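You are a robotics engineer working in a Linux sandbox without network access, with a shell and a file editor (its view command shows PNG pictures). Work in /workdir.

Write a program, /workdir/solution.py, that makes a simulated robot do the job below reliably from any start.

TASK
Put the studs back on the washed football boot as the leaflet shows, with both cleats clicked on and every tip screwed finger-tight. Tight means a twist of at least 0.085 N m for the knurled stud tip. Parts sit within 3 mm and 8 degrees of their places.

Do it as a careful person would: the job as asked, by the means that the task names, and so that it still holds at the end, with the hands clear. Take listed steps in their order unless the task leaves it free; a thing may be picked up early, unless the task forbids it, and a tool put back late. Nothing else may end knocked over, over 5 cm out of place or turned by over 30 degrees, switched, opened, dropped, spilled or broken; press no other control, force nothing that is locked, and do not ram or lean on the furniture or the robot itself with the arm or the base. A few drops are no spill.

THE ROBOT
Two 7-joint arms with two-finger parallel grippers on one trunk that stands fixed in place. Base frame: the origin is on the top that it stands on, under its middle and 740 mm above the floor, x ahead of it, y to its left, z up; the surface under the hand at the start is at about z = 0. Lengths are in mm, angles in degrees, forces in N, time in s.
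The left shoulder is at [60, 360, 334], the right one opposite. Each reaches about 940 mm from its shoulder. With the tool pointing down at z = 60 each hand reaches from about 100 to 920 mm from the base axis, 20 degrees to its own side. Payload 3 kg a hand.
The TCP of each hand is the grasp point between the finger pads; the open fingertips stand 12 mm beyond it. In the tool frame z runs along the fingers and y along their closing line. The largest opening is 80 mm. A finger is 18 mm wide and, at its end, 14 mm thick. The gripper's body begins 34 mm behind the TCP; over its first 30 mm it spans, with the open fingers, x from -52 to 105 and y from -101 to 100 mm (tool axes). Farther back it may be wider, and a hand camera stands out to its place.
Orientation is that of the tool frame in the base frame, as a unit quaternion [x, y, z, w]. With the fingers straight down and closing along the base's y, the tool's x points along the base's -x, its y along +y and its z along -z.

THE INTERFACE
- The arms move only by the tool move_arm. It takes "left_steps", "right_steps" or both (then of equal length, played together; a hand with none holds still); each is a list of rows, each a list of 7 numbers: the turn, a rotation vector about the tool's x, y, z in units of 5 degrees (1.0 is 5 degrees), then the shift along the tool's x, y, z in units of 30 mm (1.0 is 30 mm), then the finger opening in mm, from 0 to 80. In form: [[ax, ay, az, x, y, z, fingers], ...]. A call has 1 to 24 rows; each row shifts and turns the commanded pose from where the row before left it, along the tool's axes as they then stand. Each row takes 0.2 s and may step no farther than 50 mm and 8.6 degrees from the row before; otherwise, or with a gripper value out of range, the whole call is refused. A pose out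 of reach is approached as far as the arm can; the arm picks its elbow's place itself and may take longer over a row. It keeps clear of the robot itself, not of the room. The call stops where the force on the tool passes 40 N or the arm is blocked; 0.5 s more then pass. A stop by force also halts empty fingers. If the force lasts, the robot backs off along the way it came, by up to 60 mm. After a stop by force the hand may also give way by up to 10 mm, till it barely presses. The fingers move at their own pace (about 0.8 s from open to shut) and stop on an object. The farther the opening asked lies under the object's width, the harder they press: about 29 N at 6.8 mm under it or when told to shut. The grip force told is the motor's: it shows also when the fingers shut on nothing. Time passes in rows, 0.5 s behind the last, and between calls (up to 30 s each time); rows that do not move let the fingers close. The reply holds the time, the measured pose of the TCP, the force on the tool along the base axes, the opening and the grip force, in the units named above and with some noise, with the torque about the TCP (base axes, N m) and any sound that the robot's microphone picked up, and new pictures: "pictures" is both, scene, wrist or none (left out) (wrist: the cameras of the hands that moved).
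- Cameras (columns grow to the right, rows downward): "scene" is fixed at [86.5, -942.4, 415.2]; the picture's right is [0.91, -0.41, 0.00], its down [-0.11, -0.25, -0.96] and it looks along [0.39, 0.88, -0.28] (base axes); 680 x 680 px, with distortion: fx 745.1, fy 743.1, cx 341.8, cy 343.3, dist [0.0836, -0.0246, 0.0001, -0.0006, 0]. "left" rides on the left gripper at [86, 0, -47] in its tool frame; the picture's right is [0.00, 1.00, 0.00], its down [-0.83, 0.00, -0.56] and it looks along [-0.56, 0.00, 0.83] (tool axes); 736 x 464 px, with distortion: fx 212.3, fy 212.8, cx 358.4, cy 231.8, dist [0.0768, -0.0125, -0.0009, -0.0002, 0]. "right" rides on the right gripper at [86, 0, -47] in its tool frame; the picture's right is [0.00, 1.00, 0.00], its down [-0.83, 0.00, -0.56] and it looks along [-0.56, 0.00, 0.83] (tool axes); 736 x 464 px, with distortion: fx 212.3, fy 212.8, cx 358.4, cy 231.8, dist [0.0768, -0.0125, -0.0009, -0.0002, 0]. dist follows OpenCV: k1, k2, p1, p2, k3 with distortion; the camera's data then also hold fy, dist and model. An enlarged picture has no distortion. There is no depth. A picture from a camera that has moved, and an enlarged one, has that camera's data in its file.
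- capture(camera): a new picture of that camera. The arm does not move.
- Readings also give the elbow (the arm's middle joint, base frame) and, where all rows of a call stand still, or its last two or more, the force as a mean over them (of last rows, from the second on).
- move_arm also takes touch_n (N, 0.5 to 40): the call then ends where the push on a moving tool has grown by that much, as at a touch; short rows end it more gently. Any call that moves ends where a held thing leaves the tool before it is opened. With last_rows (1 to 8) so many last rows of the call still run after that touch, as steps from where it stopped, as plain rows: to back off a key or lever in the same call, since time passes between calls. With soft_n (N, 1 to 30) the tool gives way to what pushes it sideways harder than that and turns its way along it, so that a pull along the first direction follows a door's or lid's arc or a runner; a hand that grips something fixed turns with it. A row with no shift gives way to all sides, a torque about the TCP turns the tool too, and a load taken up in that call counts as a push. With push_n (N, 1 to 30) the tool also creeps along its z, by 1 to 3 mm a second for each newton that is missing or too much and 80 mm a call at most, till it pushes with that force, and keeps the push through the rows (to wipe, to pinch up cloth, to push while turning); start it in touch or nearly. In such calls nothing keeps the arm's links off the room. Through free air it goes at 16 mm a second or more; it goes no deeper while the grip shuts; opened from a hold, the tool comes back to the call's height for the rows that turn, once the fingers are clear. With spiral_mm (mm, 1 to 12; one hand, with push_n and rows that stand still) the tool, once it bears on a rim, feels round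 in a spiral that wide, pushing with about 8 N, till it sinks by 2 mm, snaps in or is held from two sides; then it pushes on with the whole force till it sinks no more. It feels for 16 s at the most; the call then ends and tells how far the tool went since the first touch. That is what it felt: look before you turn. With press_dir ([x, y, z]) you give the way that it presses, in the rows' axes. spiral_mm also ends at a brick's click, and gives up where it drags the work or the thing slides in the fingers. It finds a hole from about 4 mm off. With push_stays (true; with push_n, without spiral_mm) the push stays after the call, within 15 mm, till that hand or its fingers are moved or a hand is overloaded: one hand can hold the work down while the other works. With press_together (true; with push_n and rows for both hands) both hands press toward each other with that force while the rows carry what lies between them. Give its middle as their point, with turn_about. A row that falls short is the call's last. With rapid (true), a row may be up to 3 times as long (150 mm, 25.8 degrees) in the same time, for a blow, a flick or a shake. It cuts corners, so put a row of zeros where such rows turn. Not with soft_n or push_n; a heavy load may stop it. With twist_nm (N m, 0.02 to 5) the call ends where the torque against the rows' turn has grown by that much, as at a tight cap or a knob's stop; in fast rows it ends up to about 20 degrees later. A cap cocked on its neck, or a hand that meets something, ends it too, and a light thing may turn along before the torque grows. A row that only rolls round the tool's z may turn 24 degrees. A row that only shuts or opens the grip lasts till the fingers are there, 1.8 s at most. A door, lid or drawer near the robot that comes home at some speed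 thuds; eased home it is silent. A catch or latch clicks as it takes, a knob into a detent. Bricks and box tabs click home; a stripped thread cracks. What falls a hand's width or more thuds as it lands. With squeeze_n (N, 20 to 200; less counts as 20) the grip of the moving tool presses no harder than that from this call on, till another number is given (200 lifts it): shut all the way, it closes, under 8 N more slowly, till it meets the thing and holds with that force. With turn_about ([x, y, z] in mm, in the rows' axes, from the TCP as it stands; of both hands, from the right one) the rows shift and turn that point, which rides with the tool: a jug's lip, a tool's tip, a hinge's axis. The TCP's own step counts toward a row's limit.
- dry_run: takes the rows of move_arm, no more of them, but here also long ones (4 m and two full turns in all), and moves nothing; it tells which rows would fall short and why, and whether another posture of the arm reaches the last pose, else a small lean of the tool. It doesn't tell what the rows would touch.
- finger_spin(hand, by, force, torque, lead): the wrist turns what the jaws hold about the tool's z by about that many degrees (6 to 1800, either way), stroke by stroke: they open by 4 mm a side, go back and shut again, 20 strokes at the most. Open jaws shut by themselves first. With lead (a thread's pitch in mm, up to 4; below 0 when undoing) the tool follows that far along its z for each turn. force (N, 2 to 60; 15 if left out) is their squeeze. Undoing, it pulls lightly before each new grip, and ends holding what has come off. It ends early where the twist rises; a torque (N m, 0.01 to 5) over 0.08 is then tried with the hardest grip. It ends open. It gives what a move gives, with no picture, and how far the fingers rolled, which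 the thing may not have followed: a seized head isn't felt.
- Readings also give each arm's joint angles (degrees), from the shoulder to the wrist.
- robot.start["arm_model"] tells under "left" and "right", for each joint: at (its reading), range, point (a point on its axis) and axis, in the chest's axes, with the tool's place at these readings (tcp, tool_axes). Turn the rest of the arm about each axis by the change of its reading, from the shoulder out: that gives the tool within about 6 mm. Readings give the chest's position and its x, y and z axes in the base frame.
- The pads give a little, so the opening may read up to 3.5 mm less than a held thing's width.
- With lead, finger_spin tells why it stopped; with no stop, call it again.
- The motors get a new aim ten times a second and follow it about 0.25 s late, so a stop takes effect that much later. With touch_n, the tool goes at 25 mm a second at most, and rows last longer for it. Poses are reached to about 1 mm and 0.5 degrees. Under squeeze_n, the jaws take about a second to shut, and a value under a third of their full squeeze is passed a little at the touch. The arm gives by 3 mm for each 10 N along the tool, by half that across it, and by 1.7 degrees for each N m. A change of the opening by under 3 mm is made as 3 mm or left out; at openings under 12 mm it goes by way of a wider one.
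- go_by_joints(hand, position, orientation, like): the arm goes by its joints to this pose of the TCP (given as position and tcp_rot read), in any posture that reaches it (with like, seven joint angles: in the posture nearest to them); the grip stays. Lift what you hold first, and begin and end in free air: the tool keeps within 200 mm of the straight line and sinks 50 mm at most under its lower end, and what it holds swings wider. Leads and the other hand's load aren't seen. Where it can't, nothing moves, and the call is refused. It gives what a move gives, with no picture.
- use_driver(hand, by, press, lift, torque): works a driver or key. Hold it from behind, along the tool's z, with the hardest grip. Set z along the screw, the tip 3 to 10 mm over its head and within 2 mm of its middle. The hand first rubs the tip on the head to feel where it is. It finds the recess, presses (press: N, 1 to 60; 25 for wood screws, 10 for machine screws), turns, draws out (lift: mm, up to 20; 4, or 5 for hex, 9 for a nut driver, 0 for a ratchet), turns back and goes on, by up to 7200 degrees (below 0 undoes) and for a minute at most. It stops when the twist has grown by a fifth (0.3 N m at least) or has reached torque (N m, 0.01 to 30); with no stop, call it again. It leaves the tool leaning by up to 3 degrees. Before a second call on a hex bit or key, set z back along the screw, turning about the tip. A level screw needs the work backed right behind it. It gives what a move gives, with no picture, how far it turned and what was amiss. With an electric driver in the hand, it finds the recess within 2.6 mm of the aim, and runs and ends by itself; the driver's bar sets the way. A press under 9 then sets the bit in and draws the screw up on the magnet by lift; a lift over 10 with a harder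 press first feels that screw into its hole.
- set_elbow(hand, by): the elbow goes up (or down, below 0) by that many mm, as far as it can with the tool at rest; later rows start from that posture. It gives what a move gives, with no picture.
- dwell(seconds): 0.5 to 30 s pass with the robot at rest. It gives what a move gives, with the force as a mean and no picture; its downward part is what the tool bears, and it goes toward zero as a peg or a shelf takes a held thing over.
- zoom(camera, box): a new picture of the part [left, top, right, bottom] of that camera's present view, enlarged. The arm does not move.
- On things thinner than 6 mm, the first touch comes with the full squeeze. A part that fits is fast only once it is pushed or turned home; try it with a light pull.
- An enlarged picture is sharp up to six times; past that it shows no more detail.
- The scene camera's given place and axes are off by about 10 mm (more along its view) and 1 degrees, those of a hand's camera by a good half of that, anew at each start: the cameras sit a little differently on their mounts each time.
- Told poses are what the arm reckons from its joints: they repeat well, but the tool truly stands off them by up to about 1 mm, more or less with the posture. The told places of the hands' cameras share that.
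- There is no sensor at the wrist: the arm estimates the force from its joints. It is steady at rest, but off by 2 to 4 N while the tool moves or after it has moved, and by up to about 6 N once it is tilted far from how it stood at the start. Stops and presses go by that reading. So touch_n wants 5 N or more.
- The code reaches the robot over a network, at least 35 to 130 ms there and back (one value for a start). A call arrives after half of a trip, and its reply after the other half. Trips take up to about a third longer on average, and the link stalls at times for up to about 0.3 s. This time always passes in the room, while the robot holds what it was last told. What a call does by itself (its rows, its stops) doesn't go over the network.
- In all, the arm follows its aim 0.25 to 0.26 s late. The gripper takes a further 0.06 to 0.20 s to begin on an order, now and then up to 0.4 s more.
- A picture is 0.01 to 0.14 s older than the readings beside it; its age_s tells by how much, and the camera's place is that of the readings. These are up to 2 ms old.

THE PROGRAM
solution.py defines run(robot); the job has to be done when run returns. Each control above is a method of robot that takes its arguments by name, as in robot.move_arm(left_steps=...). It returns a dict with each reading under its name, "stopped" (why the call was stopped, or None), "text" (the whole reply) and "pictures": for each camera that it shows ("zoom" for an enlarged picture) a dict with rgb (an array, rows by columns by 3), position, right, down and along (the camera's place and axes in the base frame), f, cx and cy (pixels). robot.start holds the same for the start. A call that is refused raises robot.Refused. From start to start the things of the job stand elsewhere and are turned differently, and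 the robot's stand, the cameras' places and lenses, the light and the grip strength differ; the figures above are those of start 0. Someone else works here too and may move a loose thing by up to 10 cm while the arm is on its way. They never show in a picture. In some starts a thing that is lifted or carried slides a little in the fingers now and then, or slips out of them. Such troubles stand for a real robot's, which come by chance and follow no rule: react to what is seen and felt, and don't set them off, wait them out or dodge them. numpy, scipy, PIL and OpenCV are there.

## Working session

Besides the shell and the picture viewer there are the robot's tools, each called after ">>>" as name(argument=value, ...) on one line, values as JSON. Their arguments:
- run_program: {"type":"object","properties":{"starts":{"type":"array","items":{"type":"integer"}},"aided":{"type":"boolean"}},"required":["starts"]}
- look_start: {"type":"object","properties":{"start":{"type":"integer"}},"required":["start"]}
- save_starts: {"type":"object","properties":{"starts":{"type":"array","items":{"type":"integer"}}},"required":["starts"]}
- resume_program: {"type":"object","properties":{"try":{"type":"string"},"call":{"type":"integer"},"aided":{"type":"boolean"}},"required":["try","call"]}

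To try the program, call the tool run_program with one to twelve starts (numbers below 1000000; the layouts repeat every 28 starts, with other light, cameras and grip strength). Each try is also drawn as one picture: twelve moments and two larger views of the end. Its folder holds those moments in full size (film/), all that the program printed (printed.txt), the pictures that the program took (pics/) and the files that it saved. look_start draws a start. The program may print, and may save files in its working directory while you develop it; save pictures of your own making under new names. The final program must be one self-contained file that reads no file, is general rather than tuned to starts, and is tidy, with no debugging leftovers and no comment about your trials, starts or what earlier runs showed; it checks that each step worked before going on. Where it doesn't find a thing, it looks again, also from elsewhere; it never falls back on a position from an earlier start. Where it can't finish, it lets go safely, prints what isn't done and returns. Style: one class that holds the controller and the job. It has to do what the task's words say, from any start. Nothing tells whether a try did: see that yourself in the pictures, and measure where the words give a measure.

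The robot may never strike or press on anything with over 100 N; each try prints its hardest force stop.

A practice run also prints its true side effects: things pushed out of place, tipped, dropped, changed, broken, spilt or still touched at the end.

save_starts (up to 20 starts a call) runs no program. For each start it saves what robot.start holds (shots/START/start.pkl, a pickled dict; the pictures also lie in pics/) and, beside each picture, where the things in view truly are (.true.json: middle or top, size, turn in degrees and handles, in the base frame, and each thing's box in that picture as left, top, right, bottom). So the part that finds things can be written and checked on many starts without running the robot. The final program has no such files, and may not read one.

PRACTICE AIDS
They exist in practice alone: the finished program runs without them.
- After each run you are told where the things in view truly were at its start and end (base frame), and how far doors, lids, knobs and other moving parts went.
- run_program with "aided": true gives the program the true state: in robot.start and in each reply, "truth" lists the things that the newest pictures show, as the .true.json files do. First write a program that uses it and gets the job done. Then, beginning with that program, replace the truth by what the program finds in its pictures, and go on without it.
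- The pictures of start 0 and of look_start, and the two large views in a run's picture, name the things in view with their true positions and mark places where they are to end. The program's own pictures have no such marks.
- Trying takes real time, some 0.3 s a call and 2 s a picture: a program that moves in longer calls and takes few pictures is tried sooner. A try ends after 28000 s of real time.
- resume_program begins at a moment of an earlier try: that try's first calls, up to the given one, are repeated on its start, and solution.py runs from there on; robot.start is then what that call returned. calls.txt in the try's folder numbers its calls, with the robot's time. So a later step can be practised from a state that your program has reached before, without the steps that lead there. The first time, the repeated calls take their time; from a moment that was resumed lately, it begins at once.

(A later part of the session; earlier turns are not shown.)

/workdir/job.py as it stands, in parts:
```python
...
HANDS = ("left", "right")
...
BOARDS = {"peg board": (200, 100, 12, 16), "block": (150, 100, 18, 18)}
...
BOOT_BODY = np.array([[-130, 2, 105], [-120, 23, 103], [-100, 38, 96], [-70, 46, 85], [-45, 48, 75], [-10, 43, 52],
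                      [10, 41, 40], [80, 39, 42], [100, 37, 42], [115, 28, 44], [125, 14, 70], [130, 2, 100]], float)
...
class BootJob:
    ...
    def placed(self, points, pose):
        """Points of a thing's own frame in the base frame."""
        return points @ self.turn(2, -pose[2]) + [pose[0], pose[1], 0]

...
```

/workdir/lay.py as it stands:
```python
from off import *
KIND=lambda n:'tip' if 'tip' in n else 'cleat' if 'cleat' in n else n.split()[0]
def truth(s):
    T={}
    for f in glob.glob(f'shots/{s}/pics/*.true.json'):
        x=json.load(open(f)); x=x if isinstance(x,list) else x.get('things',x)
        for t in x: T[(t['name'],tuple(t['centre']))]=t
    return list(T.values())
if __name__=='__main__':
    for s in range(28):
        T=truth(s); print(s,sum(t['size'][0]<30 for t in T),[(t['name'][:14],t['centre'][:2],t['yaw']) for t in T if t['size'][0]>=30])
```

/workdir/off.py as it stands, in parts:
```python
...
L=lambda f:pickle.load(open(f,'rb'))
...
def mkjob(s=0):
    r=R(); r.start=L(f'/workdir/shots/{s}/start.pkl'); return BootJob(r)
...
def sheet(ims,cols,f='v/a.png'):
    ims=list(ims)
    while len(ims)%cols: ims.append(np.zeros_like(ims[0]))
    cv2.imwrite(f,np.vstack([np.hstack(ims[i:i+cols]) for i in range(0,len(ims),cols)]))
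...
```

```bash
cd /workdir && cat mock.py && cat dbg.py && cat off.py && cat mk.sh
```

```text
import sys,os
os.environ['OMP_NUM_THREADS']=os.environ['OPENBLAS_NUM_THREADS']='1'
from off import *
from lay import KIND
DB=L('db.pkl')
class Mock(BootJob):
    def __init__(s,n,verbose=False):
        r=R(); r.start=L(f'shots/{n}/start.pkl'); super().__init__(r); d=DB[n]; s.verbose=verbose
        s.state=dict(r.start); s.boot=d['boot'].copy(); s.leaflet=d['leaflet']; s.boards=dict(d['boards']); s.sole={h:np.r_[s.boot,0] for h in HANDS}
        s.world=[]; s.notes=[]; s.picks=0; s.legs=0
        for t in d['parts']:
            tilt=min((0,51,90,135,180),key=lambda a:abs(a-t['tilt'])); h=HEAD.get((n,tilt),t['yaw'])
            p=s.resting(KIND(t['name']),np.array(t['centre']),s.turn(2,h)@s.turn(1,tilt)@UP)
            if n==14 and t['centre'][2]==18: p['at'][2]=18
            s.world.append({**p,'merit':1.5})
        s.survey([]); s.grip=dict.fromkeys(HANDS)
        for h in HANDS: s.setq(h,PARKED)
    def setq(s,h,q):
        _,_,tcp,axes=s.links(h,q); s.state.update({f'{h}_joint angles':q.copy(),f'{h}_position':tcp[0],f'{h}_tcp_rot':Rotation.from_matrix(axes[6][0]).as_quat()})
    def get_bearings(s,h): pass
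    def survey(s,spots):
        s.loose=[{**s.resting(p['kind'],p['at'],UP),'merit':1.5} if p['at'][2]!=18 else dict(p) for p in s.world]
    def call(s,control,**kw):
        s.state['stopped']=None; s.state['text']=''
        if control=='go_by_joints': s.setq(kw['hand'],np.array(kw['like'])); s.legs+=1
        elif control=='finger_spin': s.state['stopped']='rose to the torque'
        elif control=='move_arm':
            h=[h for h in HANDS if f'{h}_steps' in kw][0]; p,a=s.pose(h); poses=[]
            for row in kw[f'{h}_steps']:
                p=p+a@row[3:6]*30; a=a@Rotation.from_rotvec(np.array(row[:3])*5,degrees=True).as_matrix(); poses.append((p,a))
            if all(not any(r[:2]) and not any(r[3:5]) and r[2] for r in kw[f'{h}_steps']):
                q=s.joints(h); q[6]+=MIRROR[h][6]*5*sum(r[2] for r in kw[f'{h}_steps']); s.setq(h,q)
            else:
                c=s.follow(h,s.joints(h),poses)
                if c is None:
                    o=s.postures(h,p,a,0)
                    if not len(o): raise RuntimeError('unreachable')
                    q=o[np.linalg.norm(o-s.joints(h),axis=1).argmin()]
                    if abs(q-s.joints(h)).max()>45: s.notes.append(f'jump{abs(q-s.joints(h)).max():.0f}')
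                    s.setq(h,q)
                else: s.setq(h,c[-1])
            if row[6]==0 and s.grip[h] is None:
                near=[w for w in s.world if np.linalg.norm(w['at']-p)<16]
                if near: s.world=[w for w in s.world if w is not near[0]]; s.grip[h]=s.in_tool(near[0],p,a); s.picks+=1
            if row[6]>0 and s.grip[h] is not None:
                w=s.in_room(s.grip[h],p,a); s.grip[h]=None
                if w['at'][2]<100:
                    rests=min(SHAPES[w['kind']]['tilts'],key=lambda t:abs(t-s.tilt_of(w)))
                    s.world.append(s.resting(w['kind'],w['at'],s.turn(2,np.degrees(np.arctan2(*w['axis'][1::-1])))@s.turn(1,rests)@UP))
            s.state[f'{h}_width']=row[6] or (SHAPES[s.grip[h]['kind']]['width'] if s.grip[h] else 12.6)
        return s.state
    def examine(s,h,part):
        s.loose=[k for k in s.loose if k is not part]
        w=[w for w in s.world if np.linalg.norm(w['at']-part['at'])<12]
        if w: s.loose.append({**w[0],'merit':2.}); return s.loose[-1]
    def check_grip(s,h): s.held[h]={**s.grip[h],'fit':.6}; return s.held[h]
    def sight_seat(s,h,seat): return s.on_sole(h,seat)
    def wriggle(s,*a): pass
    def press(s,*a): s.snapped=True
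    def excess(s,*a): return 0
    def pick(s,plan):
        p=plan['part']
        if not plan['straight'] or plan['cost']>4: s.notes.append(f"{p['kind'][0]}{p['at'][:2].round().astype(int)}/{s.tilt_of(p)}:{plan['hand'][0]}{plan['tilt']}c{plan['cost']:.0f}")
        return super().pick(plan)
    def choose(s,kind,hands):
        plan=s.plan_fetch([p for p in s.loose if p['kind']==kind],hands)
        if not plan: raise RuntimeError(f'NOPLAN {kind} {hands} '+' '.join(f"{p['at'][:2].round()}/{s.tilt_of(p)}" for p in s.loose if p['kind']==kind))
        return plan
    def screw_in(s,h,seat):
        if s.inside[h]['stroke']<200: s.notes.append(f"stroke{s.inside[h]['stroke']}")
        return super().screw_in(h,seat)
HEAD={}
def test(n):
    j=Mock(n); t=time.process_time(); bad=[]
    for kind,seat in STEPS:
        try: j.mount_part(kind,seat)
        except (Trouble,RuntimeError) as e:
            bad.append(f'{kind}{seat[:2]}: {e}')
            for h in HANDS: j.held[h]=j.grip[h]=j.inside[h]=None; j.setq(h,PARKED)
    return f"{n} cpu{time.process_time()-t:.0f} picks{j.picks} "+' '.join(j.notes)+(' BAD '+' | '.join(bad) if bad else '')
if __name__=='__main__':
    from multiprocessing import Pool
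    with Pool(2) as p:
        for r in p.imap(test,[int(a) for a in sys.argv[1:]] or range(28)): print(r,flush=True)

# ---- development only ----
import pickle, time, traceback, functools
np.set_printoptions(suppress=True, precision=1, linewidth=200)
def short(v):
        if 'door' in v: return f"<{v['hand'][0]} y{v.get('yaw', 0):.0f} t{v.get('tilt', 0)} c{v['cost']:.1f} {short(v['part']) if 'part' in v else ''}>"
        if 'kind' in v: return f"({v['kind']} {v['at']} {np.round(v['axis'], 2).tolist() if abs(v['axis'][2]) < .9995 else ''} {v.get('fit', v.get('merit', 0)):.2f})"
        if 'clock' in v: return str(v['stopped'])
        return str({k: short(x) for k, x in v.items()})
    if isinstance(v, (float, np.floating)): return f'{v:.1f}'
    if isinstance(v, (list, tuple)): return ' '.join(map(short, v))
    return str(v)
LOG = open('log.txt', 'w', buffering=1)
class Dev(BootJob):
    depth = 0
    def log(self, *a): print(f"{self.state['clock']:.0f}", ' ' * self.depth, *a, file=LOG)
    def call(self, control, **kw):
        j7 = self.joints(kw['hand'])[6] if 'hand' in kw else 0
        r = super().call(control, **kw); self.ncall = getattr(self, 'ncall', 0) + 1
        heard = [l for l in r['text'].split('\n') if l.startswith('heard')]
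        if heard or r['stopped'] and 'as much as was asked' not in r['stopped'] or control == 'finger_spin' or 'spiral_mm' in kw:
            self.log('!', control, heard, str(r['stopped'])[:110], *([r.get('fingers rolled'), r.get('strokes'), j7, r[kw['hand'] + '_joint angles'][6]] if control == 'finger_spin' else []))
        return r
    def photograph(self, hand, box=None):
        p = super().photograph(hand, box); self.last = p; return p
    def tiles(self, spot):
        r = super().tiles(spot)
        if r and 'truth' in self.robot.start:
            self.T = getattr(self, 'T', {})
            for t in self.robot.start['truth'] + self.robot.capture(camera=r[0]['hand'])['truth']: self.T[t['name'], tuple(t['centre'])] = t
        return r
    def choose(self, kind, hands):
        if not self.done and not hasattr(self, 'first'):
            self.first = 1; pickle.dump({**self.snapshot(), 'truth': list(getattr(self, 'T', {}).values())}, open('s00.pkl', 'wb'))
        return super().choose(kind, hands)
    def keep(self, name, **kw):
        self.nkeep = getattr(self, 'nkeep', 0) + 1
        pickle.dump({**self.last, 'rgb': self.last['rgb'].astype('f2'), **kw}, open(f'k{self.nkeep:03d}_{name}.pkl', 'wb'))
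    def snapshot(self):
        return {k: getattr(self, k) for k in ('opening', 'mount', 'lens', 'tint', 'sole', 'boot', 'leaflet', 'boards', 'loose', 'done', 'held', 'inside', 'blanks', 'lost')}
def traced(name, extra=None):
    def method(self, *a, **kw):
        self.depth += 1; t0 = time.process_time()
        try: r = getattr(BootJob, name)(self, *a, **kw)
        except Exception as e:
            self.depth -= 1; self.log(name, 'RAISED', repr(e)[:150]); raise
        self.depth -= 1; dt = time.process_time() - t0
        self.log(name, short([x for x in a if not isinstance(x, dict)])[:60], '->', short(r), extra(self, a, r) if extra else '', f'cpu{dt:.0f}' if dt > 5 else '')
        return r
    setattr(Dev, name, method)
def hs(j, a, r):
    h = a[0]; return f"p{np.array(j.state[h + '_position'])} F{np.array(j.state[h + '_ft_force'])} w{j.state[h + '_width']} g{j.state[h + '_grasp_force']}"
def kept(name):
    def f(j, a, r):
        j.keep(name, result=r, args=a, mount=j.mount, pose=j.pose(a[0]), width=j.state[a[0] + '_width'], boards=j.boards, sole=j.sole); return f"k{j.nkeep} w{j.state[a[0] + '_width']}"
    return f
traced('get_bearings', lambda j, a, r: f"mount{np.round(j.mount[a[0]], 2).tolist()} sole{j.sole[a[0]]} leaf{j.leaflet}")
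traced('survey', lambda j, a, r: f"{short(j.boards)} " + ' '.join(f"{p['kind'][0]}{p['at'][:2].round().astype(int)}{p['merit']:.1f}" for p in j.loose))
for n in ('plan_fetch', 'put_aside', 'excess'): traced(n)
for n in ('examine', 'check_grip', 'sight_seat'): traced(n, kept(n))
for n in ('offer', 'wriggle', 'click_on', 'screw_in'): traced(n, lambda j, a, r: hs(j, a, r) + (f' sunk{j.sunk(*a[:2]):.1f}' if j.held[a[0]] else ''))
def snap(j, a, r):
    pickle.dump(j.snapshot(), open(f"s{sum(1 + (k == 'tip') for k in j.done.values()):02d}.pkl", 'wb')); return f"DONE boot{j.boot}"
traced('mount_part', snap)
def resumed(robot, run, start, snap):
    class Fake: pass
    f = Fake(); f.start = pickle.load(open(f'/workdir/shots/{start}/start.pkl', 'rb')) if start < 28 else pickle.load(open(f'/workdir/runs/{run}_start{start}/start.pkl', 'rb'))
    j = Dev(f); j.robot = robot; j.state = robot.start
    for k, v in pickle.load(open(f'/workdir/runs/{run}_start{start}/s{snap:02d}.pkl', 'rb')).items():
        if k != 'truth': setattr(j, k, v)
    j.first = 1
    return j
def run(robot):
    pickle.dump(robot.start, open('start.pkl', 'wb'))
    j = Dev(robot)
    try: j.run()
    except Exception: traceback.print_exc(limit=-3)
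    print('clock', j.state['clock'], 'done', sum(1 + (k == 'tip') for k in j.done.values()))
import pickle, cv2, numpy as np, importlib, glob, time
from job import *
np.set_printoptions(suppress=True, precision=2, linewidth=160)
L=lambda f:pickle.load(open(f,'rb'))
class R: Refused=RuntimeError
def mkjob(s=0):
    r=R(); r.start=L(f'/workdir/shots/{s}/start.pkl'); return BootJob(r)
def draw(pic,pix,col=(0,255,255),im=None,gain=1.5):
    if im is None: im=np.clip(pic['rgb'][...,::-1]*gain,0,255).astype('uint8').copy()
    for p in pix: cv2.circle(im,tuple(np.round(p*4).astype(int)),4,col,-1,cv2.LINE_AA,2)
    return im
def crop(im,c,h=150,size=300):
    M=np.array([[size/2/h,0,size/2-c[0]*size/2/h],[0,size/2/h,size/2-c[1]*size/2/h]]); return cv2.warpAffine(im,M,(size,size))
def sheet(ims,cols,f='v/a.png'):
    ims=list(ims)
    while len(ims)%cols: ims.append(np.zeros_like(ims[0]))
    cv2.imwrite(f,np.vstack([np.hstack(ims[i:i+cols]) for i in range(0,len(ims),cols)]))
import json, os
def loadpic(f,hand):
    d=json.load(open(f.replace('.png','.json'))); d={k:(np.array(v) if isinstance(v,list) else v) for k,v in d.items()}
    d['rgb']=cv2.imread(f)[...,::-1].astype('f4'); d['hand']=hand; return d
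def load22(s,run='022'):
    d=L(f'/workdir/runs/{run}_start{s}/survey.pkl'); r=R(); r.start=d['start']; j=BootJob(r)
    for k in ('boot','leaflet','sole','mount','tint','boards'): setattr(j,k,d[k])
    for p in d['tiles']+[c[1] for c in d['close']]: p['rgb']=p['rgb'].astype('f4')
    return j,d
#!/bin/bash
cat job.py dbg.py $1 > solution.py
```

```bash
cd /workdir && cat lay.py | head -30; cat db.py; python -c "
from off import *
from lay import KIND
DB=L('db.pkl')
print(DB[0].keys()); print(DB[0]['parts'][0])
for n in sorted(DB):
    d=DB[n]; print(n,d['boot'].round(),np.round(d['leaflet']),{k:np.round(v).tolist() for k,v in d['boards'].items()}, len(d['parts']))
"
```

```text
from off import *
KIND=lambda n:'tip' if 'tip' in n else 'cleat' if 'cleat' in n else n.split()[0]
def truth(s):
    T={}
    for f in glob.glob(f'shots/{s}/pics/*.true.json'):
        x=json.load(open(f)); x=x if isinstance(x,list) else x.get('things',x)
        for t in x: T[(t['name'],tuple(t['centre']))]=t
    return list(T.values())
if __name__=='__main__':
    for s in range(28):
        T=truth(s); print(s,sum(t['size'][0]<30 for t in T),[(t['name'][:14],t['centre'][:2],t['yaw']) for t in T if t['size'][0]>=30])
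from off import *
from lay import truth, KIND
def build():
    DB={}
    for s in range(28):
        f=glob.glob(f'runs/02[69]_start{s}/s00.pkl')+glob.glob(f'runs/030_start{s}/s00.pkl')
        if f: d=L(f[0])
        elif s in (8,16,20,24): d=L(f'runs/022_start{s}/survey.pkl')
        else: d=L(f'runs/021_start{s}/survey.pkl')
        T=d['truth']; T=list(T.values()) if isinstance(T,dict) else T
        T={(t['name'],tuple(t['centre'])):t for t in truth(s)+list(T)}
        T=list(T.values())
        b=[t for t in T if 'football' in t['name']][0]['centre']
        boards=dict(d.get('boards',{}))
        for t in T:
            if 'peg b' in t['name']: boards['peg board']=np.r_[t['centre'][:2],t['yaw']]
            if 'block' in t['name']: boards['block']=np.r_[t['centre'][:2],t['yaw']]
        DB[s]=dict(boot=np.r_[b[:2],0.],leaflet=d['leaflet'],boards=boards,seen_boards=d.get('boards',{}),parts=[t for t in T if t['size'][0]<30],seen=d.get('loose'),T=T,sole=d.get('sole'))
    return DB
if __name__=='__main__':
    DB=build(); pickle.dump(DB,open('db.pkl','wb'))
    for s,d in DB.items():
        msg=''
        if d['seen'] is not None:
            errs=[]
            for t in d['parts']:
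                m=min(d['seen'],key=lambda p:np.linalg.norm(p['at'][:2]-t['centre'][:2])); e=np.linalg.norm(m['at'][:2]-t['centre'][:2])
                if e>10: msg+=f" MISS {KIND(t['name'])}{t['centre']}"
                elif m['kind']!=KIND(t['name']): msg+=f" KIND {KIND(t['name'])}{t['centre']}"
                else: errs.append(e)
            for p in d['seen']:
                if min(np.linalg.norm(p['at'][:2]-t['centre'][:2]) for t in d['parts'])>10: msg+=f" FALSE {p['kind']}{p['at'][:2].round()}{p['merit']:.2f}"
            msg=f'err{max(errs):.1f} minmerit{min(p["merit"] for p in d["seen"]):.2f} B{len(d["seen_boards"])}'+msg
        lf=[t for t in d['T'] if 'leaflet' in t['name']]
        le=mkjob(s).placed(np.array([96.5,0,0]),d['leaflet'])[:2]-lf[0]['centre'][:2] if lf else None
        print(s,d['boot'][:2].astype(int),len(d['parts']),len(d['boards']),le.round().astype(int),[(t['tilt']) for t in d['parts'] if t['tilt']],msg)
    print([t for t in DB[8]['parts'] if t['tilt']])
dict_keys(['boot', 'leaflet', 'boards', 'seen_boards', 'parts', 'seen', 'T', 'sole'])
{'name': 'orange stud collar', 'centre': [228.0, 296.0, 21.0], 'size': [18.0, 17.0, 10.0], 'yaw': -89.0, 'tilt': 0, 'foot_top_z': [16.0, 26.0]}
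0 [290. -50.   0.] [ 545. -295.    7.] {'block': [379.0, -274.0, -105.0], 'peg board': [254.0, 222.0, -89.0]} 14
1 [240.  50.   0.] [ 438. -143.   16.] {'peg board': [367.0, 340.0, -114.0], 'block': [270.0, -200.0, -90.0]} 14
2 [ 290. -100.    0.] [ 418. -444.    1.] {'peg board': [353.0, 208.0, -110.0], 'block': [320.0, -350.0, -90.0]} 14
3 [290. -50.   0.] [ 530. -238.   -4.] {'peg board': [237.0, 193.0, -73.0], 'block': [319.0, -225.0, -87.0]} 14
4 [290.  50.   0.] [ 500. -162.   -4.] {'peg board': [354.0, 335.0, -101.0], 'block': [321.0, -201.0, 90.0]} 14
5 [240. -50.   0.] [ 494. -284.   -1.] {'peg board': [374.0, 181.0, -74.0], 'block': [270.0, -300.0, -90.0]} 14
6 [ 240. -200.    0.] [ 464. -488.   12.] {'peg board': [383.0, -8.0, -89.0], 'block': [270.0, -450.0, -90.0]} 14
7 [290.  50.   0.] [ 487. -154.    2.] {'peg board': [397.0, 303.0, -83.0], 'block': [321.0, -200.0, 90.0]} 14
8 [290.   0.   0.] [ 536. -236.    2.] {'peg board': [415.0, 230.0, -89.0], 'block': [276.0, -206.0, -121.0]} 14
9 [290.  50.   0.] [ 401. -318.    3.] {'peg board': [398.0, 271.0, -111.0], 'block': [322.0, -199.0, 90.0]} 14
10 [290. 150.   0.] [ 434. -103.    4.] {'peg board': [320.0, 462.0, -90.0], 'block': [320.0, -100.0, -90.0]} 14
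11 [290. -50.   0.] [ 450. -387.   -6.] {'peg board': [270.0, 231.0, -78.0], 'block': [320.0, -300.0, -90.0]} 14
12 [240. 100.   0.] [ 492. -113.   -4.] {'peg board': [372.0, 369.0, -113.0], 'block': [270.0, -150.0, -90.0]} 14
13 [290. -50.   0.] [ 483. -230.    5.] {'peg board': [296.0, 217.0, -59.0], 'block': [354.0, -288.0, -72.0]} 14
14 [ 290. -150.    0.] [ 471. -319.    1.] {'peg board': [352.0, 139.0, -130.0], 'block': [355.0, -335.0, -80.0]} 14
15 [290. -50.   0.] [ 559. -260.    0.] {'peg board': [386.0, 230.0, -80.0], 'block': [320.0, -300.0, -90.0]} 14
16 [290.  50.   0.] [ 524. -200.    8.] {'peg board': [433.0, 252.0, -98.0], 'block': [320.0, -200.0, -90.0]} 14
17 [290. -50.   0.] [ 529. -217.  -13.] {'peg board': [300.0, 244.0, -107.0], 'block': [353.0, -342.0, -111.0]} 14
18 [290. -50.   0.] [ 489. -285.    8.] {'peg board': [196.0, 199.0, -121.0], 'block': [223.0, -248.0, -67.0]} 14
19 [290.  50.   0.] [ 448. -276.   11.] {'peg board': [368.0, 306.0, -112.0], 'block': [319.0, -201.0, 90.0]} 14
20 [290.   0.   0.] [ 539. -242.    4.] {'peg board': [257.0, 243.0, -92.0], 'block': [304.0, -209.0, -80.0]} 14
21 [290. 150.   0.] [ 446. -188.    4.] {'peg board': [407.0, 332.0, -88.0], 'block': [320.0, -100.0, -90.0]} 14
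22 [290. -50.   0.] [ 536. -232.   -9.] {'peg board': [338.0, 258.0, -80.0], 'block': [320.0, -300.0, -90.0]} 14
23 [ 240. -100.    0.] [ 421. -328.   -6.] {'peg board': [209.0, 220.0, -108.0], 'block': [270.0, -350.0, -90.0]} 14
24 [290. -50.   0.] [ 413. -409.    8.] {'peg board': [303.0, 197.0, -96.0], 'block': [320.0, -300.0, -90.0]} 14
25 [ 190. -150.    0.] [ 419. -415.   -3.] {'peg board': [190.0, 171.0, -74.0], 'block': [220.0, -400.0, -90.0]} 14
26 [190.   0.   0.] [ 416. -203.   -5.] {'block': [242.0, -265.0, -115.0], 'peg board': [291.0, 276.0, -125.0]} 14
27 [290. -50.   0.] [ 500. -251.   -6.] {'peg board': [247.0, 254.0, -130.0], 'block': [320.0, -300.0, -90.0]} 14
```

```bash
cd /workdir && cat > t21.py <<'E'
from off import *
from lay import KIND
DB=L('db.pkl')
import matplotlib
E
python -c "import matplotlib" 2>&1; cat > t21.py <<'E'
from off import *
from lay import KIND
DB=L('db.pkl')
ims=[]
for n in sorted(DB):
    d=DB[n]; j=mkjob(n); S=0.42
    im=np.full((400,290,3),255,np.uint8)
    def P(p): return (int((p[0]+20)*S), int(200-(p[1]-d['boot'][1])*S))
    def poly(pts,pose,c): cv2.polylines(im,[np.array([P(p) for p in j.placed(np.c_[pts,np.zeros(len(pts))],pose)])],True,c,1)
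    poly(np.r_[BOOT_BODY[:,[1,0]],BOOT_BODY[::-1][:,[1,0]]*[-1,1]],d['boot'],(0,150,0))
    poly(np.array([[-50,-22],[50,-22],[50,132],[-50,132]]),d['boot'],(120,120,120))
    poly(np.array([[0,-210],[135,-210],[135,210],[0,210]]),d['leaflet'],(0,0,0))
    for k,p in d['boards'].items(): poly(np.array([[1,1],[1,-1],[-1,-1],[-1,1]])*np.array(BOARDS[k][:2])/2,p,(0,120,200))
    for h in HANDS: cv2.circle(im,P(j.shoulder[h]),int(70*S),(100,100,100),1)
    cv2.circle(im,P([0,0]),int(55*S),(100,100,100),1)
    for t in d['parts']:
        k=KIND(t['name']); cv2.circle(im,P(t['centre']),3,{'tip':(0,0,0) if not t['tilt'] else (0,0,255),'cleat':(255,0,0),'orange':(0,140,255),'white':(170,170,170)}[k],-1)
    cv2.putText(im,str(n),(250,20),0,.6,(0,0,0)); cv2.rectangle(im,(0,0),(289,399),(0,0,0))
    ims.append(im)
sheet(ims[:14],7,'v/a.png'); sheet(ims[14:],7,'v/b.png')
E
python t21.py
```

```text
Traceback (most recent call last):
  File "<string>", line 1, in <module>
    import matplotlib
ModuleNotFoundError: No module named 'matplotlib'
```

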